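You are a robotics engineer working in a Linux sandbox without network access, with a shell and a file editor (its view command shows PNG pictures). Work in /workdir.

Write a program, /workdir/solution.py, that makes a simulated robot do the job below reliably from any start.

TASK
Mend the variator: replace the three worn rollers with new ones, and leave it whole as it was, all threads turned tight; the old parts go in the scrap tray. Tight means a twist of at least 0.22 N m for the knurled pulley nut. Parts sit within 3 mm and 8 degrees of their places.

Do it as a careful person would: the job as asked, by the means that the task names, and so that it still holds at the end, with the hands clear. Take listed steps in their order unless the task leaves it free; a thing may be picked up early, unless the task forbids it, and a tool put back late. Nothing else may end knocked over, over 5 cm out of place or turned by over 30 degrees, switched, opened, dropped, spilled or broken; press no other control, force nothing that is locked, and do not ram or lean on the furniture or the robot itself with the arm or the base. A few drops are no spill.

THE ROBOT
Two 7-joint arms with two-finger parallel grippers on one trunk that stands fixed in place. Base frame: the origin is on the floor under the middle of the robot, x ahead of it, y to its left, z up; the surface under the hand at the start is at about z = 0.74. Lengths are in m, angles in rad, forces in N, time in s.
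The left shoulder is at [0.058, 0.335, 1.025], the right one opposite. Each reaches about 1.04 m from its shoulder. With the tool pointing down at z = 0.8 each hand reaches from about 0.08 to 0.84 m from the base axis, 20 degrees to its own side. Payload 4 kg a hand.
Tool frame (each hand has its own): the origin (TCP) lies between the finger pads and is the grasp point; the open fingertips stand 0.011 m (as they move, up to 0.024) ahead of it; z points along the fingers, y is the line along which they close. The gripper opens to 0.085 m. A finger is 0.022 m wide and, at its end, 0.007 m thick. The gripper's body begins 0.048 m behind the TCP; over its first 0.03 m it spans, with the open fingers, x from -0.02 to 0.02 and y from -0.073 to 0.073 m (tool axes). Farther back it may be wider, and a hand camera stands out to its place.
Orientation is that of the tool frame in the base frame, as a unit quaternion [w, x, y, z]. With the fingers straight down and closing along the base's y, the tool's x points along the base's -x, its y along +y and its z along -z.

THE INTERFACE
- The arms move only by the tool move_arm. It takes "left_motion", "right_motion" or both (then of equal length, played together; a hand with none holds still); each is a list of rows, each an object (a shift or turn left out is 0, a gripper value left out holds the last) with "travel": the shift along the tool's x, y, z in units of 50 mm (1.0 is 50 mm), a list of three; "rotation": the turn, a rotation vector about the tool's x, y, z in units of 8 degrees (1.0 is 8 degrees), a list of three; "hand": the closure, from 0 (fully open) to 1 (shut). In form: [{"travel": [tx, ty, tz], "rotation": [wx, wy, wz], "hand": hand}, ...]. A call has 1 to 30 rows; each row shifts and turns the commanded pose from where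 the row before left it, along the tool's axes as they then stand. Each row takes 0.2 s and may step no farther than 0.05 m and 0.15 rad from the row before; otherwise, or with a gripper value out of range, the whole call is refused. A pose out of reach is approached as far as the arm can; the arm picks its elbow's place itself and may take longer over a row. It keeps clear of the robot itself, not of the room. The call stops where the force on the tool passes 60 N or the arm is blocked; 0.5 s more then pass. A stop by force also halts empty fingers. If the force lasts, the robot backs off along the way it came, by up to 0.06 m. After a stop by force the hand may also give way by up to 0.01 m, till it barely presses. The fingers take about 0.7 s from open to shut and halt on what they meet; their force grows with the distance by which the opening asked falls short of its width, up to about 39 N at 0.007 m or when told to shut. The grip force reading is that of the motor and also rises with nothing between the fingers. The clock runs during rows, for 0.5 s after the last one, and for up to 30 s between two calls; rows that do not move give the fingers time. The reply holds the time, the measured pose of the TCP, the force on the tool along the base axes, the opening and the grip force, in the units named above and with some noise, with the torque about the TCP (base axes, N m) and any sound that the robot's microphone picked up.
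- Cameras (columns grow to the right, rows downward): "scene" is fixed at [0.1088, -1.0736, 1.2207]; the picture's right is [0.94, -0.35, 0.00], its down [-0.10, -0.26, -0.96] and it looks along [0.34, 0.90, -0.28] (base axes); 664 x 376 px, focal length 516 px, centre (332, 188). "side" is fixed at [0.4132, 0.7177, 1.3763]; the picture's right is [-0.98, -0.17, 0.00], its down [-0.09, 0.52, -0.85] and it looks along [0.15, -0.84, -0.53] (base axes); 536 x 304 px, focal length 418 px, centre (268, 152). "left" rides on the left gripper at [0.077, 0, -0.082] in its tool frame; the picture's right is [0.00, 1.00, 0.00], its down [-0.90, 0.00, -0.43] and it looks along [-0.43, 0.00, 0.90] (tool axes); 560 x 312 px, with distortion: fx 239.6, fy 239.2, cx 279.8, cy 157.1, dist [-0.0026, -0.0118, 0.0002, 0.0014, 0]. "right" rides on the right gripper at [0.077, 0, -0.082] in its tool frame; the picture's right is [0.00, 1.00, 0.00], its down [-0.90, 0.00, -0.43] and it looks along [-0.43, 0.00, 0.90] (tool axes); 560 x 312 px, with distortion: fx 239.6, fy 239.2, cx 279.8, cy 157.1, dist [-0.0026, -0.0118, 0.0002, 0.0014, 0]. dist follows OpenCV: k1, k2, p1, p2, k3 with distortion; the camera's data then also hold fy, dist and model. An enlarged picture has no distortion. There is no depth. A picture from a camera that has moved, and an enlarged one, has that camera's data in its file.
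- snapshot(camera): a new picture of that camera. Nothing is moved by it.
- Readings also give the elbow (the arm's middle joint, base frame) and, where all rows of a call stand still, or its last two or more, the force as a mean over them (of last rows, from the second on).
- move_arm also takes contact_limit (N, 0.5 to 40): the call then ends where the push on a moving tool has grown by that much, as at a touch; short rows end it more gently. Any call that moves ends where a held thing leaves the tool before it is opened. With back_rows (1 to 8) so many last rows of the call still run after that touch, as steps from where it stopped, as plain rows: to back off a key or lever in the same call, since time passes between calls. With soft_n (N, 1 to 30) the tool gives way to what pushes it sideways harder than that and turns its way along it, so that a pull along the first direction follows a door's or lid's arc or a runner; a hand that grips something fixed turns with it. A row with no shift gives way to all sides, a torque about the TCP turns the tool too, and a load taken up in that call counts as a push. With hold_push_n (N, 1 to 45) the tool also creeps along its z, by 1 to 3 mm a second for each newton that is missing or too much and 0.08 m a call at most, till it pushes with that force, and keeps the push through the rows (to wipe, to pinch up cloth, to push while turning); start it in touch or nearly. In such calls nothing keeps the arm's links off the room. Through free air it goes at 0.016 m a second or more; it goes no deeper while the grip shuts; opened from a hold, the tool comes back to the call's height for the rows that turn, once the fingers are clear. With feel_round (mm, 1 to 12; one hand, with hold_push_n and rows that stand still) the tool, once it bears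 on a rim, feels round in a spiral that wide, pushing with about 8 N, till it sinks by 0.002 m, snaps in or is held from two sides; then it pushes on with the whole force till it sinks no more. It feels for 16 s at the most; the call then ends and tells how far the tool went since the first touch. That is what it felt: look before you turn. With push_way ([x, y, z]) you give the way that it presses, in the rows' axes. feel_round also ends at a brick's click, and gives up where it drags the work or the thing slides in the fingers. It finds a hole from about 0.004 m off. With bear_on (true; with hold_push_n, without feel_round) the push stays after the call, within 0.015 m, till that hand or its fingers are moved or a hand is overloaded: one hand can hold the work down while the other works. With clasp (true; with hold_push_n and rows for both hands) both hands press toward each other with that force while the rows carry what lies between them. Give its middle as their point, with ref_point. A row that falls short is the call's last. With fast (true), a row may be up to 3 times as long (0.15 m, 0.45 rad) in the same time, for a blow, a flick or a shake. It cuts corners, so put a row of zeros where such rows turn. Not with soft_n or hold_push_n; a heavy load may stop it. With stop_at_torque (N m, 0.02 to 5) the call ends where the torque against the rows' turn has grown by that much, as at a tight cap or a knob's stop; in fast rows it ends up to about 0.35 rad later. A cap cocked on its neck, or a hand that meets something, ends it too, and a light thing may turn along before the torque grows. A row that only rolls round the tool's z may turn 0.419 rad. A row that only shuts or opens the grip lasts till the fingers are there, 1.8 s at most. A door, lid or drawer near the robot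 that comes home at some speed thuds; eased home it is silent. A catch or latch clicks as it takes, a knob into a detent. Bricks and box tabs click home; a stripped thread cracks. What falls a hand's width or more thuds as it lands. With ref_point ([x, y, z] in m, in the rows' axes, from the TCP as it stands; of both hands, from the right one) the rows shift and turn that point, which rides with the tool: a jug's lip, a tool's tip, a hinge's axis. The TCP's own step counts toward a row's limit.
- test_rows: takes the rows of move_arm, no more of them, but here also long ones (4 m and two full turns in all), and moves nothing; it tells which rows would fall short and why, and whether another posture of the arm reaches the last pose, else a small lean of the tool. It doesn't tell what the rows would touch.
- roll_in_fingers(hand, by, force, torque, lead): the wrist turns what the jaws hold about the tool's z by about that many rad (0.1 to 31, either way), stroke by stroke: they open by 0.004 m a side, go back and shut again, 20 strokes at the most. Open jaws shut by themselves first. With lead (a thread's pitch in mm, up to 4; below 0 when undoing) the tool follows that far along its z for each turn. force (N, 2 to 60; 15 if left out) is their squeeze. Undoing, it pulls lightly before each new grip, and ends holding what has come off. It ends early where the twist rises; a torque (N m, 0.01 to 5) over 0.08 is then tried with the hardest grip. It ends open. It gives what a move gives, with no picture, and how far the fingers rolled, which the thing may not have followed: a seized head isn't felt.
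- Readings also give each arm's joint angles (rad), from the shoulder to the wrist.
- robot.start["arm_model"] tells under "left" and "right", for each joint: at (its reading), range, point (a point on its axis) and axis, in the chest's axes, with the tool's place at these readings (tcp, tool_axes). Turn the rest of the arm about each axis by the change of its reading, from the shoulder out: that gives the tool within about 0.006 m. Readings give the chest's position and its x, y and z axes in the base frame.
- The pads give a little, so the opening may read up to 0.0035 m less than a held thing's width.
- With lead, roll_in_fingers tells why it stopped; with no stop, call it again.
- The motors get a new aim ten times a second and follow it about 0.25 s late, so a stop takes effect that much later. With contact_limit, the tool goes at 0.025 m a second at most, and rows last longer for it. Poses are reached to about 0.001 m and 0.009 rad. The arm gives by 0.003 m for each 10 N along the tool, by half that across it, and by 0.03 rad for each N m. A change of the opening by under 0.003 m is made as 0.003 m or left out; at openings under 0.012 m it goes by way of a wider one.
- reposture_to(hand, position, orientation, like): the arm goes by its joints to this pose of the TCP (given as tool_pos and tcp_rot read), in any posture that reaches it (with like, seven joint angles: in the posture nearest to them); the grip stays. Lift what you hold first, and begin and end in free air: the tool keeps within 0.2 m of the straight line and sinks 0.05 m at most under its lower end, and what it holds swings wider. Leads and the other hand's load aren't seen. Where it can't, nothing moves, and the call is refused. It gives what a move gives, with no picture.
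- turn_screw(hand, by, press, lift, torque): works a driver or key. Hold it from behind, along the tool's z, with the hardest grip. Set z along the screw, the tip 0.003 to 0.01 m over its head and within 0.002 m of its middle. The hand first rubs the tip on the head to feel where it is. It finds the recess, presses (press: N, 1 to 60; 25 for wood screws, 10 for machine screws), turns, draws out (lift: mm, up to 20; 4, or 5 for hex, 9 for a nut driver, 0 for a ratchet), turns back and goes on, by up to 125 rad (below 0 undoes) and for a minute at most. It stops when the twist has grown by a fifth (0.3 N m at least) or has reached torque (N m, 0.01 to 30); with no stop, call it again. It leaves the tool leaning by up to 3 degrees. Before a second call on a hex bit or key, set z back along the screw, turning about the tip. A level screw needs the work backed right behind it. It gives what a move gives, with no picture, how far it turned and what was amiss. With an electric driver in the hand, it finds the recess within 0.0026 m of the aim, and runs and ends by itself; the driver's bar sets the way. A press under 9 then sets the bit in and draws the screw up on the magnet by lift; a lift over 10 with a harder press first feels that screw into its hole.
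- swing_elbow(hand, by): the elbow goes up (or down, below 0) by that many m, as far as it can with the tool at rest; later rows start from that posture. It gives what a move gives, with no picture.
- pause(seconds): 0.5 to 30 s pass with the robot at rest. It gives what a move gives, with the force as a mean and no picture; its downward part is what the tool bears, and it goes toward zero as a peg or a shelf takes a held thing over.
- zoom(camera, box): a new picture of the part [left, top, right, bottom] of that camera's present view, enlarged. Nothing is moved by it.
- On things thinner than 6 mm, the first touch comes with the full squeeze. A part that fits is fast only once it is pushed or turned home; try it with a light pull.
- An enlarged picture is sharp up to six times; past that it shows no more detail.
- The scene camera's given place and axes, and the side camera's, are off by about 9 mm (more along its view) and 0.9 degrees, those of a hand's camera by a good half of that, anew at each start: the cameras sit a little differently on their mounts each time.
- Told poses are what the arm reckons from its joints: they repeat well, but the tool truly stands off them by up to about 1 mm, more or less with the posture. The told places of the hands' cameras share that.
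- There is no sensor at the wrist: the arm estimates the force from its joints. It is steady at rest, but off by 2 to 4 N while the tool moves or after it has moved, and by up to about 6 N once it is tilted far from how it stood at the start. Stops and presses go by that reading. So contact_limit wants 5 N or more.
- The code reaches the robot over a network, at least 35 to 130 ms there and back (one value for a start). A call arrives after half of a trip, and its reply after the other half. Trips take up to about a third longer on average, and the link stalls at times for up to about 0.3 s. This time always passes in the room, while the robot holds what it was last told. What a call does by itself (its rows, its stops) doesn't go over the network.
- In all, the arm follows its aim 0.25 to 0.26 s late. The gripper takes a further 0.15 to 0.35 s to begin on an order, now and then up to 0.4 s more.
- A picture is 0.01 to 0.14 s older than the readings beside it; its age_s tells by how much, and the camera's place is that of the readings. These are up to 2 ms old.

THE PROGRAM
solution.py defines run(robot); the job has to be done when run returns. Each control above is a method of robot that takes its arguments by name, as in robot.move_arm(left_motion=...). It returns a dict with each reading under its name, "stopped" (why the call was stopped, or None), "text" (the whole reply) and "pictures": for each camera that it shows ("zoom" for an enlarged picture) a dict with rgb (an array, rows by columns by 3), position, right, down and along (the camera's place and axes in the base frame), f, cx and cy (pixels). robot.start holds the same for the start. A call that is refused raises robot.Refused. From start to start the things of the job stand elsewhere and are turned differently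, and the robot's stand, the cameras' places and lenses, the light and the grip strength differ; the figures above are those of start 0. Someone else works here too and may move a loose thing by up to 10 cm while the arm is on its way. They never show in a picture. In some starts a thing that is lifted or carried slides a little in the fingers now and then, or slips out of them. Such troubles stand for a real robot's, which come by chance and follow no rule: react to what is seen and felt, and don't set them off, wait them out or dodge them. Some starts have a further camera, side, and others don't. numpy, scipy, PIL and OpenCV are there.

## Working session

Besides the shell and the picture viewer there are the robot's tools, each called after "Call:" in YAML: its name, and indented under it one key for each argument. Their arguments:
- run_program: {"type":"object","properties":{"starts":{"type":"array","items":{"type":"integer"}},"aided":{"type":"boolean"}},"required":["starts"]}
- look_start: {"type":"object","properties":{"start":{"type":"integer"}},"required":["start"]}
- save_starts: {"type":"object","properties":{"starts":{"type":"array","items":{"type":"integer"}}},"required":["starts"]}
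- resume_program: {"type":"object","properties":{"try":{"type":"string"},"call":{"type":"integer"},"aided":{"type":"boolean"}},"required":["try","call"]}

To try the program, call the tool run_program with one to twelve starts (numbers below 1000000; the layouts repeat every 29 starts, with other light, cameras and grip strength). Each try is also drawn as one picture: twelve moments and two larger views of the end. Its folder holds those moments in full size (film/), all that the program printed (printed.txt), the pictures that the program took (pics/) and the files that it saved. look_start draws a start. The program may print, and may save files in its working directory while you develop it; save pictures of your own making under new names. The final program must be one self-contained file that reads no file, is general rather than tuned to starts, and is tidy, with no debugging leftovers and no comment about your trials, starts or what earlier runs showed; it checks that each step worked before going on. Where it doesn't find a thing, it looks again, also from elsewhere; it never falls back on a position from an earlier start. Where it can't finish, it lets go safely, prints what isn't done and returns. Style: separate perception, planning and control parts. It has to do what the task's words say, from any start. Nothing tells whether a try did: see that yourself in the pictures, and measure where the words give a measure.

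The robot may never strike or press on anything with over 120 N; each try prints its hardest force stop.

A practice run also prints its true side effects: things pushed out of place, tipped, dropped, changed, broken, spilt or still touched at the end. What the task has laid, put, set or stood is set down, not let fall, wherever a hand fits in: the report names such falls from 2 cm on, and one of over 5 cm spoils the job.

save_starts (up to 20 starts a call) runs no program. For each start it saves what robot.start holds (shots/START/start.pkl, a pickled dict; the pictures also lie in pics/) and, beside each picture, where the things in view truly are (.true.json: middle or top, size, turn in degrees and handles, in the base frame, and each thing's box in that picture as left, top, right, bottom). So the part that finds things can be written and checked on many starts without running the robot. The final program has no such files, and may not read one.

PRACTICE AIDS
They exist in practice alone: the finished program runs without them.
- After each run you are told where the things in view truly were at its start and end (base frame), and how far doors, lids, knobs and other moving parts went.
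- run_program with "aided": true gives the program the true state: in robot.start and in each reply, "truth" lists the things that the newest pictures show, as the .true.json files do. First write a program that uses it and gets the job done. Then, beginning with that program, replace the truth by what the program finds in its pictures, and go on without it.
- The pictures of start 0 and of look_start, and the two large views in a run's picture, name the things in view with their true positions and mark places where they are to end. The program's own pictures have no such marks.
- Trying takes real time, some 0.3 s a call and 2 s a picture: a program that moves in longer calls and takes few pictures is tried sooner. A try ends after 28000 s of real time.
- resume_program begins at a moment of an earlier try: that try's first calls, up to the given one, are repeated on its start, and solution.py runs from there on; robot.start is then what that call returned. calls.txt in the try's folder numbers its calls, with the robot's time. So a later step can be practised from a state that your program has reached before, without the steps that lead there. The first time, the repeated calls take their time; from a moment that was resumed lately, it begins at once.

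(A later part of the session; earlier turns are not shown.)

```bash
cd /workdir && sed -n 420,800p solution.py
```

```text
    for _ in range(rounds):
        errors = misfit(step)
        slopes = np.stack([(misfit(step + 1e-5 * np.eye(len(step))[i]) - errors) / 1e-5 for i in free], 1)
        weighted = slopes.T / (softness ** 2 + errors ** 2)
        prior = spread[free] ** -2.0
        step[free] -= np.linalg.solve(weighted @ slopes + np.diag(prior), weighted @ errors + prior * step[free])
    return step


# ---- Outlines: parts known by their edges ---------------------------------------------

class Outline:
    """Sample points on a part's level edges, and the discs on its axis that can hide them.

    A row of edges holds a point, its outward direction and its side: 1 if it shows only on the side
    away from the camera, -1 only on the near side, 0 on both.
    """

    def __init__(self, edges, discs):
        self.edges, self.discs = np.vstack(edges), np.array(discs, float).reshape(-1, 2)

    def on(self, other, height):
        """This outline standing on another one at the given height."""
        return Outline([other.edges, self.edges + np.eye(7)[2] * height],
                       np.vstack([other.discs, self.discs + [0, height]]))

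    def facing(self, camera):
        """The points that the part itself does not hide from the camera, and the edges' directions there."""
        points, outward, side = self.edges[:, :3], self.edges[:, 3:6], self.edges[:, 6]
        rays = camera - points
        keep = side * (unit(rays) * outward).sum(1) < 0.03
        for radius, z in self.discs:
            crossing = points + rays * ((z - points[:, 2]) / rays[:, 2])[:, None]
            keep &= (points[:, 2] > z - 1e-4) | (np.hypot(crossing[:, 0], crossing[:, 1]) > radius + 0.0008)
        return points[keep], np.cross(UP, outward[keep])

    def seen(self, view, pose):
        """The points in sight, in the part's frame, with their pixels and the edges' normals there."""
        points, along = self.facing(pose.local(view.camera.p))
        keep = view.read(~view.hidden, pose(points))
        points, along = points[keep], along[keep]
        pixels = view.project(pose(points))
        tangents = unit(view.project(pose(points + 1e-4 * along)) - pixels)
        return points, pixels, tangents[:, ::-1] * [1, -1]


class TwoSided(Outline):
    """An outline that is another one from below."""

    def __init__(self, top, underside):
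        super().__init__([top.edges], top.discs)
        self.underside = underside

    def facing(self, camera):
        return super().facing(camera) if camera[2] > 0 else self.underside.facing(camera)


class DrumOutline(Outline):
    """The edges of a roller or the nut, any way up: its silhouette, and the core in the end that shows."""

    def __init__(self, kind, core):
        self.solid, self.core = PART_SOLIDS[kind][0], core

    def facing(self, camera):
        (radius, _, half), camera = self.solid.half, camera - self.solid.pose.p
        end, graze = np.copysign(half, camera[2]), np.arccos(radius / max(radius, np.hypot(*camera[:2])))
        near_rim, far_rim = circle(radius, end, 40), circle(radius, -end, 40)
        flank = near_rim[:, 3:6] @ heading(bearing(camera)) > np.cos(graze)
        rims = np.vstack([near_rim[flank != (abs(camera[2]) > half)], far_rim[flank],
                          circle(self.core, end, 16)[:16 * (abs(unit(camera)[2]) > 0.35)]])
        count = round(9 * np.hypot(*unit(camera)[:2]))
        sides = [radius * heading(bearing(camera) + s * graze) + half * ((2 * i + 1) / count - 1) * UP
                 for s in (-1, 1) for i in range(count)]
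        return (np.vstack([rims[:, :3], *sides]) + self.solid.pose.p,
                np.vstack([np.cross(UP, rims[:, 3:6]), *[UP] * len(sides)]))


def circle(radius, z, count, side=0, centre=(0, 0), start=0.0):
    angles = start + np.arange(count) * 2 * np.pi / count
    return np.array([[*(radius * heading(a) + [*centre, z]), *heading(a), side] for a in angles])


def straight(start, end, z, count, yaw, side=0):
    """An edge from start to end, with the outside on its right, turned by yaw about the axis."""
    frame, start, end = Pose.upright(z * UP, yaw), np.array([*start, 0]), np.array([*end, 0])
    outward = frame.R @ np.cross(unit(end - start), UP)
    return np.array([[*frame(start + (end - start) * (i + 0.5) / count), *outward, side] for i in range(count)])


def plate_outline():
    def rim(far_z, near_z):
        edges = np.vstack([circle(PLATE_R, far_z, 72, 1), circle(PLATE_R, near_z, 72, -1)])
        return edges[abs(wrapped(np.arctan2(edges[:, 1], edges[:, 0]), 2 * np.pi / 3)) > 0.17]

    def slides(inner, half, z, side):
        corners = [(SLIDE_TO, half), (inner, half), (inner, -half), (SLIDE_TO, -half)]
        return np.vstack([straight(a, b, z, 5, yaw, side) for yaw in POST_ANGLES for a, b in zip(corners, corners[1:])])

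    top = Outline([rim(PLATE_TOP, 0), circle(HUB_R, HUB_TOP, 24), circle(BORE_R, HUB_TOP, 24),
                   slides(SLIDE_FROM, SLIDE_HALF, SLIDE_TOP, 1), slides(SLIDE_FROM, SLIDE_HALF, PLATE_TOP, -1)],
                  [(PLATE_R, 0), (PLATE_R, PLATE_TOP), (HUB_R, HUB_TOP)])
    return TwoSided(top, Outline([rim(0, PLATE_TOP), circle(BORE_R, 0, 36), slides(NOTCH_FROM, NOTCH_HALF, 0, 0)], []))


def dish_outline():
    foot = [straight((FOOT_HALF, -0.065), (FOOT_HALF, 0.065), z, 16, k * np.pi / 2, side)
            for k in range(4) for z, side in ((FOOT_TOP, 1), (0, -1))]
    bolts = [circle(BOLT_R, BOLT_TOP, 6, 0, (x * BOLT_AT, y * BOLT_AT), np.pi / 6)
             for x, y in product((-1, 1), repeat=2)]
    return Outline([*foot, *bolts, circle(RIM_R, RIM_TOP, 60)], [(RIM_R, RIM_TOP - 0.002), (RIM_R, RIM_BOTTOM)])


def inside_outline():
    walls = [straight((start, s * y), (0.055, s * y), WALL_TOP, 5, yaw)
             for yaw in SLOT_ANGLES for s in (-1, 1) for start, y in ((0.026, WALL_OUTER), (0.04, WALL_INNER))]
    return Outline([circle(RIM_INNER_R, RIM_TOP, 60), circle(BOSS_R, BOSS_TOP, 20), circle(STUD_R, STUD_TOP, 20),
                    *walls], [(SHAFT_R, NUT_SEAT), (STUD_R, STUD_TOP)])


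PLATE_OUTLINE = plate_outline()
PLATE_RINGS = Outline([circle(PLATE_R, PLATE_TOP, 48), circle(HUB_R, HUB_TOP, 16), circle(BORE_R, HUB_TOP, 16)], [])
NUT_OUTLINE = Outline([circle(NUT_R, NUT_TOP, 48), circle(NUT_HOLE_R, NUT_TOP, 32)],
                      [(NUT_R, 0.0005), (NUT_R, NUT_TOP)])
FLAT_OUTLINES = {"nut": NUT_OUTLINE, "plate": PLATE_OUTLINE}
DRUM_OUTLINES = {kind: DrumOutline(kind, core)
                 for kind, core in (("nut", NUT_HOLE_R), ("new roller", CORE_R), ("worn roller", CORE_R))}
OPEN_OUTLINE = inside_outline().on(dish_outline(), 0)
COVERED_OUTLINE = PLATE_OUTLINE.on(dish_outline(), BOSS_TOP)
WHOLE_OUTLINE = NUT_OUTLINE.on(COVERED_OUTLINE, NUT_SEAT)


@lru_cache(maxsize=4)
def edge_windows(view, coarse, span):
    """For each direction of an edge and each pixel of the coarsened picture: the edges' strength round that pixel."""
    image = cv2.resize(np.sqrt(view.image), None, fx=1 / coarse, fy=1 / coarse, interpolation=cv2.INTER_AREA)
    dx, dy = cv2.Sobel(image, -1, 1, 0) / 8, cv2.Sobel(image, -1, 0, 1) / 8
    across = np.array([np.linalg.norm(dx * np.cos(a) + dy * np.sin(a), axis=2) for a in np.arange(12) * np.pi / 12])
    strength = np.maximum(across - 1.5 * np.roll(across, 6, 0), 0)
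    strength = ndimage.gaussian_filter(strength / (strength + 0.03), (0, 0.7, 0.7))
    return np.lib.stride_tricks.sliding_window_view(
        np.pad(strength, ((0, 0), (span, span + 1), (span, span + 1))), (2 * span + 1,) * 2, (1, 2))


def match_outline(view, outline, guess, reach, yaws=(0.0,), depths=(0.0,)):
    """Slides the outline over the picture; gives the pose that lies best on its edges, and a score."""
    coarse = round(max(1.0, reach / view.pixel_size(guess.p) / 24), 1)
    span = int(np.ceil(reach / view.pixel_size(guess.p) / coarse))
    windows = edge_windows(view, coarse, span)
    camera, best = view.camera, (0.0, guess)
    for yaw, depth in product(yaws, depths):
        pose = Pose(guess.p + depth * unit(guess.p - camera.p), guess.R @ rotation(yaw * UP))
        _, pixels, normals = outline.seen(view, pose)
        if len(pixels) < 20:
            continue
        x, y = ((pixels + 0.5) / coarse).astype(int).T
        kind = np.round(np.arctan2(normals[:, 1], normals[:, 0]) / np.pi * len(windows)).astype(int) % len(windows)
        scores = windows[kind, y, x].mean(0)
        row, column = np.unravel_index(np.argmax(scores), scores.shape)
        if scores[row, column] > best[0]:
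            shift = camera.R @ [column - span, row - span, 0] * coarse * view.pixel_size(pose.p)
            best = scores[row, column], pose.shifted(shift)
    return best[1], best[0]


def find_edges(view, outline, pose, span):
    """For the outline's points in sight: the points, the nearest strong edge, its normal, and if there is one."""
    points, pixels, normals = outline.seen(view, pose)
    steps = np.arange(-span - 0.5, span + 0.6, 0.5)
    lines = pixels[:, None] + normals[:, None] * steps[:, None]
    lines = np.stack([lines + k * normals[:, None, ::-1] * [1, -1] for k in (-1.2, 0, 1.2)])
    profiles = np.stack([ndimage.map_coordinates(view.image[..., c], [lines[..., 1], lines[..., 0]], order=1,
                                                 mode="nearest").mean(0) for c in range(3)], -1)
    slope = np.linalg.norm(profiles[:, 2:] - profiles[:, :-2], axis=-1)
    peaks = (slope[:, 1:-1] >= slope[:, :-2]) & (slope[:, 1:-1] > slope[:, 2:])
    merit = peaks * np.sqrt(slope[:, 1:-1]) * np.exp(-(steps[2:-2] / span) ** 2)
    rows, i = np.arange(len(points)), np.argmax(merit, 1)
    before, top, after = slope[rows, i], slope[rows, i + 1], slope[rows, i + 2]
    offset = steps[i + 2] + 0.25 * np.clip((after - before) / np.maximum(2 * top - before - after, 1e-6), -2, 2)
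    return points, pixels + normals * offset[:, None], normals, peaks[rows, i] & (top > 0.025)


def edge_misfit(view, edges, pose, camera=None):
    points, found, normals, good = edges
    return ((view.project(pose(points), camera) - found) * normals).sum(1)[good]


def agreement(views, outline, pose):
    """The share of the outline's points in sight that lie on an edge."""
    hits = total = 0
    for view in views:
        edges = find_edges(view, outline, pose, 3)
        hits += (abs(edge_misfit(view, edges, pose)) < max(1.0, 0.0004 / view.pixel_size(pose.p))).sum()
        total += len(edges[0])
    return hits / max(total, 30)


def fit_outline(views, outline, guess, spread, start=None, axes=np.eye(3)):
    """Refines a pose on the pictures' edges. spread says how far it may be from the guess."""
    pose = start or guess
    for span in (6, 4, 3, 2.5):
        edges = [find_edges(view, outline, pose, span) for view in views]
        base = np.r_[(pose.p - guess.p) @ axes, rotation_vector(pose.R @ guess.R.T) @ axes]
        step = solve(lambda s: np.concatenate([edge_misfit(v, e, guess.nudged(s, axes)) for v, e in zip(views, edges)]),
                     spread, span / 3, start=base)
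        pose = guess.nudged(step, axes)
    return pose


def calibrate(views, outline, sightings):
    """Finds the camera's true mount and the variator's pose from pictures of it from several sides.

    sightings are the variator's poses as each picture alone shows it. Gives the pose and its agreement.
    """
    eye = views[0].eye
    yaw = max(sightings, key=lambda pose: sum(np.cos(pose.yaw - other.yaw) for other in sightings)).yaw
    sightings = [pose @ Pose(R=rotation(round((yaw - pose.yaw) / np.pi * 2) * np.pi / 2 * UP)) for pose in sightings]
    edges = [find_edges(view, outline, pose, 3) for view, pose in zip(views, sightings)]
    guess = Pose.upright([*np.mean([pose.p[:2] for pose in sightings], 0), BENCH_Z], yaw)
    spread = [0.05, 0.05, 0.0006, 0, 0, 0.1] + [0.008] * 3 + [0.012] * 3

    def misfit(step):
        pose, error = guess.nudged(step[:6]), Pose().nudged(step[6:])
        return np.concatenate([edge_misfit(v, e, pose, v.told @ error) for v, e in zip(views, edges)])

    step = None
    for softness in (20, 4, 2, 1.5, 1.5):
        step = solve(misfit, spread, softness, start=step)
        pose, eye.error = guess.nudged(step[:6]), Pose().nudged(step[6:])
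        if softness < 4:
            edges = [find_edges(view, outline, pose, 3) for view in views]
    return pose, min(agreement([view], outline, pose) for view in views)


def spot_variator(view):
    """The likeliest place of the variator in a wide view, and its score. Its foot borders on bench, not on paper."""
    best, bench, paper = (None, 0.0), view.colour("bench"), view.colour("paper")
    for blob in blobs(ndimage.binary_dilation(view.colour("foot"), iterations=6), 400):
        middle, (x, y) = view.on_level(blob.mean(0), BENCH_Z + FOOT_TOP), blob.T
        if middle is None or not 0.2 < np.hypot(*middle[:2]) < 1.0 or bench[y, x].sum() < 2 * paper[y, x].sum() + 30:
            continue
        guess = Pose([*middle[:2], BENCH_Z])
        pose, score = match_outline(view, WHOLE_OUTLINE, guess, 0.07, np.radians(np.arange(0, 90, 6)), (-0.01, 0.01))
        if score > best[1]:
            best = Pose.upright(view.on_level(view.project(pose.p), BENCH_Z), pose.yaw), score
    return best


def sight_variator(view, outline, guess):
    """The variator's pose as one near picture shows it, even if the camera's mount is off."""
    quarters = np.arange(4) * np.pi / 2
    rough, _ = match_outline(view, outline, guess, 0.045, np.add.outer(quarters, np.linspace(-0.08, 0.08, 5)).flat,
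                             np.linspace(-0.024, 0.024, 5))
    poses = []
    for depth in np.linspace(-0.024, 0.024, 7):
        pose, _ = match_outline(view, outline, rough, 0.012, np.add.outer(quarters, (-0.03, 0, 0.03)).flat, [depth])
        poses.append(fit_outline([view], outline, pose, [0.01, 0.01, 0.01, 0.015, 0.015, 0.03]))
    return max(poses, key=lambda pose: agreement([view], outline, pose))


def sight_fingers(view):
    """Where the real tool stands from the one that the view was taken for; None if its fingertips do not show."""
    inner, tip = view.opening / 2 + 0.0002, Pose((fingertip(view.opening) - 0.0012) * UP)
    outline = Outline([edge for s in (-1, 1) for edge in (
        straight((0.0087, s * (inner + 0.0015)), (0.0087, s * (inner + 0.006)), 0, 6, 0),
        straight((0.0067, s * inner), (-0.009, s * inner), 0, 12, 0))], [])
    view.hidden[:] = False
    guess = view.tool @ tip
    pose, _ = match_outline(view, outline, guess, 0.004, depths=np.linspace(-0.005, 0.005, 11))
    pose = fit_outline([view], outline, guess, [0.002, 0.002, 0.002, 0, 0, 0], pose, view.tool.R)
    return Pose(guess.local(pose.p)) if agreement([view], outline, pose) > 0.75 else None


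def on_axis(view, kind, seat):
    """The pose of the nut or the plate on the shaft, where it can only rise and turn; None if it is not there."""
    outline, turn = FLAT_OUTLINES[kind], 0.02 * (kind == "plate")
    poses = [fit_outline([view], outline, seat.shifted(rise * UP), [0.0002, 0.0002, 0.003, 0, 0, turn])
             for rise in np.arange(0, 0.018, 0.002)]
    pose = max(poses, key=lambda p: agreement([view], outline, p))
    return Pose([*seat.p[:2], pose.p[2]], pose.R) if agreement([view], outline, pose) > 0.45 else None


# ---- Silhouettes: rollers and the tray, known by their colour --------------------------

DIRECTIONS = np.array([heading(a)[:2] for a in np.arange(32) * np.pi / 16])


def silhouette(view, part):
    """The pixels of the part's colour round its place, or None."""
    radius = SIZE[part.kind] / view.pixel_size(part.middle)
    near = [blob for blob in blobs(ndimage.binary_opening(view.colour(part.kind)), 0.07 * radius ** 2)
            if np.linalg.norm(blob - view.project(part.middle), axis=1).min() < 0.8 * radius]
    return max(near, key=len) if near else None


def fit_silhouette(sightings, corners, guess, spread, axes=np.eye(3), directions=DIRECTIONS):
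    """Fits a convex shape to its silhouettes, given as (view, pixels). Gives the pose and the misfit in metres."""
    extents = [(pixels @ directions.T).max(0) + 0.5 for _, pixels in sightings]

    def misfit(step):
        pose = guess.nudged(step[:6], axes)
        return np.concatenate([((view.project(pose(corners)) @ directions.T).max(0) - extent) * view.pixel_size(guess.p)
                               + step[6] for (view, _), extent in zip(sightings, extents)])

    step = solve(misfit, [*spread, 0.0004], 0.003, 4)
    step = solve(misfit, [*spread, 0.0004], 0.0006, 4, start=step)
    return guess.nudged(step[:6], axes), np.sqrt(np.mean(misfit(step) ** 2))


def lying(point, yaw):
    """The pose of a roller whose axis lies level, along yaw."""
    return Pose(point, rotation(yaw * UP) @ rotation([0, np.pi / 2, 0]))


def fit_tray(view, bench_z):
    """The tray's pose if the picture shows all of it, else None."""
    for blob in blobs(ndimage.binary_closing(view.colour("tray"), iterations=2), 300):
        middle = view.on_level(blob.mean(0), bench_z + TRAY_TOP / 2)
        if middle is None or not 0.004 < len(blob) * view.pixel_size(middle) ** 2 < 0.02:
            continue
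        pose, misfit = min((fit_silhouette([(view, blob)], TRAY_SOLID.corners(-0.001),
                                           Pose.upright([*middle[:2], bench_z], yaw), [0.05, 0.05, 0, 0, 0, 1])
                            for yaw in np.arange(4) * np.pi / 4), key=lambda fit: fit[1])
        if misfit < 0.003:
            return pose
    return None


def slot_contents(views, variator):
    """What each channel of the open variator holds: a kind of roller, or None."""
    contents = []
    for angle in SLOT_ANGLES:
        back = [[SLOT_AT + ROLLER_R * np.sin(a), y, SLOT_Z + ROLLER_R * np.cos(a)]
                for a in np.linspace(-0.7, 0.7, 7) for y in np.linspace(-0.005, 0.005, 5)]
        points = (variator @ Pose.upright([0, 0, 0], angle))(back)
        seen = sum(view.read(~view.hidden, points).sum() for view in views)
        share = {kind: sum(view.read(view.colour(kind), points).sum() for view in views) / max(seen, 1)
                 for kind in ("sound roller", "new roller", "worn roller")}
        kind = max(share, key=share.get)
        contents.append(kind if share[kind] > 0.5 else None)
    return contents


# ---- Any part: on the bench and in the fingers -----------------------------------------


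def disc(radius):
    """Points spread over a level disc."""
    return np.array([share * radius * heading(a) for share in (0.3, 0.65, 1) for a in np.arange(24) * np.pi / 12])


def flat_yaws(kind):
    return np.radians(np.arange(-60, 60, 3)) if kind == "plate" else [0.0]


def leans(most, step, spacing):
    """Turns that lean z to all sides, in rings that far apart and with that spacing round each ring."""
    return [rotation(lean * heading(angle)) for lean in np.arange(0, most + 0.01, step)
            for angle in np.linspace(0, 2 * np.pi, 1 + round(2 * np.pi * np.sin(lean) / spacing), endpoint=False)]


def match_plate(views, point, reach, heights):
    """The pose of the plate, however it lies, within reach of the point and at about these heights; or None."""
    view, poses = views[0], []
    rough = [match_outline(view, PLATE_RINGS, Pose(point, lean), reach, depths=-heights)
             for lean in leans(0.95, 0.19, 0.37) if lean[:, 2] @ unit(view.camera.p - point) > 0.5]
    for pose, _ in sorted(rough, key=lambda match: -match[1])[:10]:
        pose = fit_outline([view], PLATE_RINGS, pose, [0.01, 0.01, 0.01, 0.15, 0.15, 0])
        flipped = pose @ Pose(PLATE_TOP * UP, FINGERS_DOWN)
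        for start in (pose, fit_outline([view], PLATE_OUTLINE, flipped, [0.005] * 3 + [0.15] * 3)):
            start, _ = match_outline(view, PLATE_OUTLINE, start, 0.003, flat_yaws("plate"))
            for seen_in in ([view], views):
                start = fit_outline(seen_in, PLATE_OUTLINE, start, [0.005] * 3 + [0.05] * 3)
            poses.append(start)
    grey, yellow = view.colour("plate"), view.colour("sound roller")

    def merit(pose):
        """The plain underside is easier to match than the top, so it has to match better."""
        face, facing = pose(disc(0.8 * PLATE_R)), pose.R[:, 2] @ unit(view.camera.p - pose.p)
        if abs(facing) < 0.4 or view.read(yellow, face).mean() > 0.03 \
                or view.read(grey, face).mean() < max(0.5, 0.8 * view.read(~view.hidden, face).mean()):
            return 0.0
```

```bash
cd /workdir && sed -n 800,1140p solution.py
```

```text
            return 0.0
        return agreement(views, PLATE_OUTLINE, pose) - 0.17 * (facing < 0)

    pose = max(poses, key=merit, default=None)
    return pose if pose and merit(pose) > 0.55 else None


def spot_plate(view, mask, level):
    """The pose of the plate if it shows within the mask, lying at that level or leaning on something; else None."""
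    for blob in blobs(ndimage.binary_opening(view.colour("plate") & mask, iterations=3), 40):
        point = view.on_level(blob.mean(0), level)
        if point is not None and view.steep(point) and 0.002 < len(blob) * view.pixel_size(point) ** 2 < 0.025:
            pose = match_plate([view], point, 0.05, np.arange(0, 0.08, 0.025))
            if pose is not None:
                return pose
    return None


def crossing(views, points):
    """Where the cameras' sight lines through their points come nearest together, and by how much they miss."""
    across = [np.eye(3) - np.outer(*[unit(point - view.camera.p)] * 2) for view, point in zip(views, points)]
    middle = np.linalg.solve(sum(across) + 1e-3 * np.eye(3),
                             sum(a @ point for a, point in zip(across, points)) + 1e-3 * np.mean(points, 0))
    return middle, max(np.linalg.norm(a @ (point - middle)) for a, point in zip(across, points))


def match_drum(views, kind, point, reach, bench_z):
    """The pose of a roller or the nut, any way up, with its middle within reach of the point; or None."""
    outline, poses = DRUM_OUTLINES[kind], []
    (radius, _, half), centre = outline.solid.half, outline.solid.pose
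    for span in (reach, 0.005):
        rough = []
        for lean in leans(np.pi / 2, 0.39, 0.39):
            matches = [match_outline(view, outline, Pose(point, lean) @ centre.inverse(), span) for view in views]
            middle, miss = crossing(views, [pose(centre.p) for pose, _ in matches])
            rough.append((sum(score for _, score in matches) - 100 * miss, Pose(middle, lean) @ centre.inverse()))
        poses += [fit_outline(views, outline, pose, [0.004, 0.004, 0.004, 0.2, 0.2, 0.2])
                  for _, pose in sorted(rough, key=lambda match: -match[0])[:6]]
        pose = max(poses, key=lambda pose: agreement(views, outline, pose))
        point = pose(centre.p)
    standing = pose.tilt < 0.8
    if agreement(views, outline, pose) < 0.6 or drum_colour(views, Part(kind, pose)) < 0.45:
        return None
    level = (Pose([*point[:2], bench_z + half]) if standing
             else lying([*point[:2], bench_z + radius], bearing(pose.R[:, 2])))
    if abs(level.p[2] - point[2]) < 0.0035 and abs(level.tilt - pose.tilt) < 0.15:
        return fit_outline(views, outline, level @ centre.inverse(), [0.003, 0.003, 0, 0, 0, 0.1 * (not standing)])
    return pose @ centre @ Pose(R=FINGERS_DOWN if pose.R[2, 2] < 0 else None) @ centre.inverse()


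def drum_colour(views, part):
    """The share of a roller's or the nut's place that has its colour."""
    places = [view.cover(part.solids, -0.001) & ~view.hidden for view in views]
    return sum(view.stuff(part.kind)[place].sum() for view, place in zip(views, places)) / (1 + np.sum(places))


def spot_drum(views, kind, points, bench_z):
    """The pose of a roller or the nut whose middle is near one of the points, or None."""
    shares = []
    for view in views:
        blur = 0.45 * SIZE[kind] / view.pixel_size(points.mean(0))
        shares.append(view.read(cv2.GaussianBlur(view.stuff(kind).astype(np.float32), (0, 0), blur), points))
    share = np.prod(shares, axis=0) ** (1 / len(views))
    for _ in range(4):
        point = points[np.argmax(share)]
        pose = match_drum(views, kind, point, 0.011, bench_z) if share.max() > 0.25 else None
        if pose is not None:
            return pose
        share[apart(points, point) < 0.012] = 0
    return None


def locate_flat(part, views):
    """The pose of the nut or the plate if it lies level near its last place, else None."""
    outline, poses = FLAT_OUTLINES[part.kind], []
    for view in views:
        pose, _ = match_outline(view, outline, Pose.upright(part.pose.p, part.pose.yaw), 0.02, flat_yaws(part.kind))
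        pose = Pose.upright(view.on_level(view.project(pose.p), part.pose.p[2]), pose.yaw)
        poses.append(fit_outline(views, outline, pose, [0.003, 0.003, 0.002, 0, 0, 0.05 * (part.kind == "plate")]))
    pose = max(poses, key=lambda p: agreement(views, outline, p))
    return pose if agreement(views, outline, pose) > (0.8 if part.kind == "plate" else 0.7) else None


def locate(part, views, bench_z):
    """The pose of a loose part near its last place, or None."""
    pose = locate_flat(part, views) if part.kind in FLAT_KINDS else None
    if part.kind == "plate":
        views = sorted(views, key=lambda view: -abs(unit(part.pose.local(view.camera.p))[2]))
        return pose or match_plate(views, part.pose.p, 0.025, np.linspace(-0.024, 0.024, 5))
    return pose or match_drum(views, part.kind, part.middle, 0.018, bench_z)


def locate_again(part, view):
    """The pose of a part that should not have moved, or None if it has."""
    flat = part.kind == "plate" or part.kind == "nut" and part.pose.tilt < 0.01
    outline = (FLAT_OUTLINES if flat else DRUM_OUTLINES)[part.kind]
    start, _ = match_outline(view, outline, part.pose, 0.0025)
    turn = 0.03 * (part.kind == "plate" or part.pose.tilt > 0.5)
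    pose = fit_outline([view], outline, part.pose, [0.002, 0.002, 0, 0, 0, turn], start, view.tool.R)
    return pose if agreement([view], outline, pose) > 0.5 else None


def looks_free(view, ground, point, radius):
    """Whether the disc round the point is bench, or tray, as far as it is in sight. Deep shadow tells nothing."""
    other = ~view.hidden & ~view.colour(ground) & (np.hypot(view.red, view.blue) > 0.075 + 0.1 * (view.light < -0.5))
    return view.read(other, point + disc(radius)).sum() < 10


def turn_between(part, pose):
    return rotation_vector(pose.R @ part.pose.R.T)[2]


def locate_held(held, view):
    """The pose of a held part in the tool frame, or None. It can slide and swing only between the pads."""
    guess = view.tool @ held.pose
    if held.kind in FLAT_KINDS:
        outline, axes, poses = FLAT_OUTLINES[held.kind], view.tool.R, []
        yaws = np.linspace(-0.33, 0.33, 31) if held.kind == "plate" else [0.0]
        for swing in (0, -0.12, 0.12):
            start, _ = match_outline(view, outline, guess.nudged(np.array([0, 0, 0, 0, swing, 0]), axes), 0.008, yaws,
                                     np.linspace(-0.006, 0.006, 5))
            start = start.shifted(-axes[:, 1] * view.tool.local(start.p)[1])
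            spread = [0.004, 0.0005, 0.004, 0.003, 0.03, 0.02 * (held.kind == "plate")]
            poses.append(fit_outline([view], outline, start, spread, axes=axes))
        pose = max(poses, key=lambda p: agreement([view], outline, p) - 0.3 * p.tilt)
        return view.tool.inverse() @ pose if agreement([view], outline, pose) > 0.5 else None
    pixels = silhouette(view, Part(held.kind, guess))
    if pixels is None:
        return None
    pose, _ = fit_silhouette([(view, pixels)], ROLLER_SOLID.corners(), guess, [0.002, 0, 0.002, 0, 0, 0], view.tool.R,
                             np.array([[0.0, 1.0], [0.0, -1.0]]))
    return view.tool.inverse() @ pose


# ---- The scene: what the pictures so far have shown ------------------------------------

class Scene:
    """Where things are on the bench. Every wide view brings it up to date."""

    CELL = 0.004

    def __init__(self):
        self.bench_z = BENCH_Z
        self.variator = None
        self.fitted = list(FLAT_KINDS)
        self.channels = None
        self.tray = None
        self.leaflet = None
        self.parts = []
        self.shunned = []               # places where setting something down went wrong
        self.refuted = []               # places where a near look did not find what a wide one had
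        x, y = np.meshgrid(np.arange(-0.06, 1.1, self.CELL), np.arange(-0.76, 0.76, self.CELL), indexing="ij")
        self.cells = np.stack([x, y, np.full_like(x, BENCH_Z)], -1)
        self.bare = np.zeros(x.shape, bool)
        self.seen = np.zeros(x.shape, bool)
        self.cradles = np.zeros(x.shape, bool)
        self.to_cradles = self.distance_map(self.cradles)

    def seat(self, kind):
        """Where the plate or the nut belongs."""
        return self.variator.shifted((BOSS_TOP if kind == "plate" else NUT_SEAT) * UP)

    def slot(self, index):
        """Where a roller belongs."""
        angle = self.variator.yaw + SLOT_ANGLES[index]
        return lying(self.variator.p + SLOT_AT * heading(angle) + SLOT_Z * UP, angle + np.pi / 2)

    def outline(self):
        return [OPEN_OUTLINE, COVERED_OUTLINE, WHOLE_OUTLINE][len(self.fitted)]

    def loose(self, kind):
        return [part for part in self.parts if part.kind == kind]

    def in_tray(self, point):
        return self.tray is not None and bool((abs(self.tray.local(point)[:2]) < TRAY_HALF).all())

    def perched(self, part):
        """Whether the part lies on the variator or leans on it."""
        return part.middle[2] > self.bench_z + 0.026 and apart(part.middle, self.variator.p) < RIM_R + SIZE[part.kind]

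    def astray(self, part):
        """Whether a part must not stay as it lies. A plate that is not flat on the bench may cover something."""
        return (self.perched(part) or part.kind == "worn roller" and not self.in_tray(part.pose.p)
                or part.kind == "plate" and part.pose.R[2, 2] < np.cos(0.07))

    def variator_solids(self):
        if self.variator is None:
            return []
        rollers = [ROLLER_SOLID.at(self.slot(i)) for i in range(6)
                   if not self.fitted and (self.channels is None or self.channels[i])]
        return placed(VARIATOR_SOLIDS, self.variator) + rollers + [
            solid for kind in self.fitted for solid in Part(kind, self.seat(kind)).solids]

    def solids(self, but=None):
        return (self.variator_solids() + (placed(TRAY_WALLS, self.tray) if self.tray else [])
                + ([self.leaflet] if self.leaflet else [])
                + [solid for part in self.parts if part is not but for solid in part.solids])

    def screens(self, part):
        """The solids that rise over a part and so can hide it."""
        return [solid for solid in self.solids(part)
                if solid is not self.leaflet and solid.corners()[:, 2].max() > part.middle[2] + 0.006]

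    def distance_map(self, mask):
        """A function that gives the horizontal distance of points from the cells of the mask."""
        distance = ndimage.distance_transform_edt(~mask) * self.CELL if mask.any() else np.ones(mask.shape)

        def at(points):
            index = (np.atleast_2d(points)[:, :2] - self.cells[0, 0, :2]) / self.CELL
            return ndimage.map_coordinates(distance, index.T, order=1, mode="nearest")
        return at

    def unseen(self, point):
        """Whether some of the open bench round the point has not been in view."""
        cells = self.cells[~self.seen & (apart(self.cells, point) < 0.055)]
        for solid in self.variator_solids()[:1] + ([self.leaflet] if self.leaflet else []):
            cells = cells[solid.gap(cells) > 0.012]
        return len(cells) * self.CELL ** 2 > 0.0006

    def note(self, view, missing):
        """Takes in a wide view. Parts that it does not know yet are looked for only if their kind is missing."""
        self.note_leaflet(view)
        self.tray = fit_tray(view, self.bench_z) or self.tray
        tall = self.variator_solids() + ([self.leaflet] if self.leaflet else [])
        open_view = ~view.hidden & ~view.cover(tall, 0.002)
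        self.note_bench(view, open_view)
        pose = spot_plate(view, open_view, self.bench_z) if "plate" in missing else None
        self.add("plate", [pose] if pose else [])
        for kind in ("new roller", "worn roller", "nut"):
            self.note_drums(view, open_view, kind, kind in missing)

    def add(self, kind, poses):
        """Takes in new parts on the bench. Those that are not grey also show on the robot's grey base beside it."""
        nearest = 0.2 if kind in ("plate", "worn roller") else -0.1
        self.parts += [Part(kind, pose) for pose in poses if pose.p[0] > nearest and abs(pose.p[1]) < 0.76
                       and not any(apart(pose.p, point) < 0.012 for point in self.refuted)]

    def note_fallen(self, views, kind):
        """Looks for a lost part on top of the variator, where it may even have fallen into its place."""
        if kind == "plate":
            pose = match_plate(views, self.variator(BOSS_TOP * UP), 0.085, np.linspace(-0.045, 0.03, 6))
        else:
            side = np.arange(-RIM_R, RIM_R, 0.0015)
            points = np.array(list(product(side, side, np.arange(0.06, 0.115 if kind == "nut" else 0.088, 0.002))))
            for view in views:
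                view.hide([ROLLER_SOLID.at(self.slot(i)) for i, held in enumerate(self.channels or []) if held == kind])
            pose = spot_drum(views, kind, self.variator(points[apart(points, [0, 0]) < RIM_R]), self.bench_z)
        if pose is not None and not self.note_in_place(Part(kind, pose)):
            self.parts.append(Part(kind, pose))

    def note_in_place(self, part):
        """Notes it, and says so, if the part sits where it belongs."""
        if part.kind in FLAT_KINDS:
            offset = self.seat(part.kind).local(part.pose.p)
            there = apart(offset, [0, 0]) < 0.003 and offset[2] < 0.002 + THREAD_LENGTH * (part.kind == "nut")
            self.fitted += [part.kind] * bool(there)
            return there
        index = min(range(6), key=lambda i: apart(part.middle, self.slot(i).p))
        offset = self.slot(index).inverse() @ part.pose
        there = np.linalg.norm(offset.p) < 0.004 and offset.tilt < 0.2
        self.channels[index] = part.kind if there else self.channels[index]
        return there

    def note_bench(self, view, open_view):
        """Maps bare bench and cradles. The place of a tray that has shown only in part is left to be looked at."""
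        seen = view.read(open_view, self.cells) & view.steep(self.cells)
        self.bare[seen] = view.read(ndimage.binary_closing(view.colour("bench"), border_value=1), self.cells[seen])
        self.cradles[seen] = view.read(view.colour("cradle"), self.cells[seen] + 0.005 * UP)
        self.cradles = ndimage.binary_opening(self.cradles, np.ones((3, 3)))
        self.to_cradles = self.distance_map(self.cradles)
        self.seen |= seen & ~view.read(view.colour("tray") & (self.tray is None), self.cells)

    def note_leaflet(self, view):
        """Finds the lower edge of the leaflet beyond the variator and takes it for a slanting wall."""
        if self.leaflet is not None:
            return
        paper, bench = view.colour("paper"), view.colour("bench")
        ahead, along = np.meshgrid(np.arange(0.09, 0.4, 0.002), np.arange(-0.35, 0.35, 0.005), indexing="ij")
        strips, best = np.stack([ahead, along, 0 * ahead], -1), 0.15
        for yaw in np.radians(np.arange(-30, 30.1, 1.5)):
            frame = Pose.upright(self.variator.p, yaw)
            length = (view.read(bench, frame(strips))[:-4] & view.read(paper, frame(strips))[4:]).sum(1) * 0.005
            length = ndimage.uniform_filter1d(length, 3)
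            if length.max() > best:
                best = length.max()
                edge = Pose(frame([ahead[np.argmax(length) + 2, 0], 0, 0]),
                            frame.R @ rotation([0, np.pi / 2 - LEAFLET_SLOPE, 0]))
                self.leaflet = Solid.box([0, -0.5, 0], [0.3, 0.5, 0.33]).at(edge)

    def note_drums(self, view, open_view, kind, missing):
        """Moves, adds and drops rollers of a kind, or the nut, as far as the view shows their places."""
        mask = view.colour(kind)
        if kind == "worn roller":
            tray = [TRAY_SOLID.at(self.tray)] if self.tray else []
            others = self.variator_solids()[1:] + [s for part in self.parts if part.kind != kind for s in part.solids]
            mask = mask | view.colour("core") & ~view.cover(tray) | view.colour("scrap") & view.cover(tray, -0.006)
            free = ~view.cover(others, 0.003) & ~ndimage.binary_dilation(view.colour("foot"), iterations=2)
            mask = ndimage.binary_fill_holes(mask & free) & free
        found = [point for blob in blobs(ndimage.binary_fill_holes(ndimage.binary_opening(mask)), 12)
                 for point in self.drums_in(view, blob, kind)]
        for part in self.loose(kind):
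            distances = [apart(point, part.middle) for point in found]
            in_view = view.read(open_view, part.points).all() and view.steep(part.middle)
            if distances and min(distances) < 0.016:
                point = found.pop(int(np.argmin(distances)))
                if min(distances) > 0.006 and in_view:
                    part.pose = part.pose.shifted(point - part.middle)
            elif in_view and view.read(mask, part.middle + disc(0.006)).mean() < 0.5:
                self.parts.remove(part)
                missing = True
        if missing:
            self.add(kind, [Pose(point - PART_SOLIDS[kind][0].pose.p) for point in found if view.steep(point)])

    def drums_in(self, view, blob, kind):
        """The middles of the rollers, or of the nut, that a patch of their colour can be."""
        level = self.bench_z + (NUT_TOP / 2 if kind == "nut" else ROLLER_R)
        point = view.on_level(blob.mean(0), level)
        if point is None or apart(view.on_level(blob.mean(0), self.bench_z + SLOT_Z), self.variator.p) < RIM_R:
            return []
        scale = view.pixel_size(point)
        area = len(blob) * scale ** 3 / np.linalg.norm(point - view.camera.p) * view.f
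        printed = self.leaflet is not None and self.leaflet.gap([point])[0] < 0
        along, across = np.linalg.svd(blob - blob.mean(0), full_matrices=False)[2]
        if printed or not 1.2e-4 < area < 1.8e-3 or np.ptp(blob @ along) * scale > 0.08 \
                or np.std(blob @ across) * scale < 0.0026:
            return []
        if kind == "nut":
            return [point] * int(area > 2.5e-4)
        if kind == "worn roller" and not self.in_tray(point):
            ring = point + 0.026 * np.array([heading(a) for a in np.arange(24) * np.pi / 12])
            if sum(view.read(view.colour(name), ring).mean() for name in ("bench", "tray", "cradle", "foot")) < 0.5:
                return []
        count = round(area / (3.7e-4 if kind == "worn roller" and self.in_tray(point) else 4.9e-4))
        pieces = np.array_split(blob[np.argsort(blob @ along)], max(1, count))
        points = [view.on_level(piece.mean(0), level) for piece in pieces]
        return [point for point in points if point is not None]

# ======================================================================================
# Planning: poses within reach and clear of everything, and the ways between them
# ======================================================================================
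```

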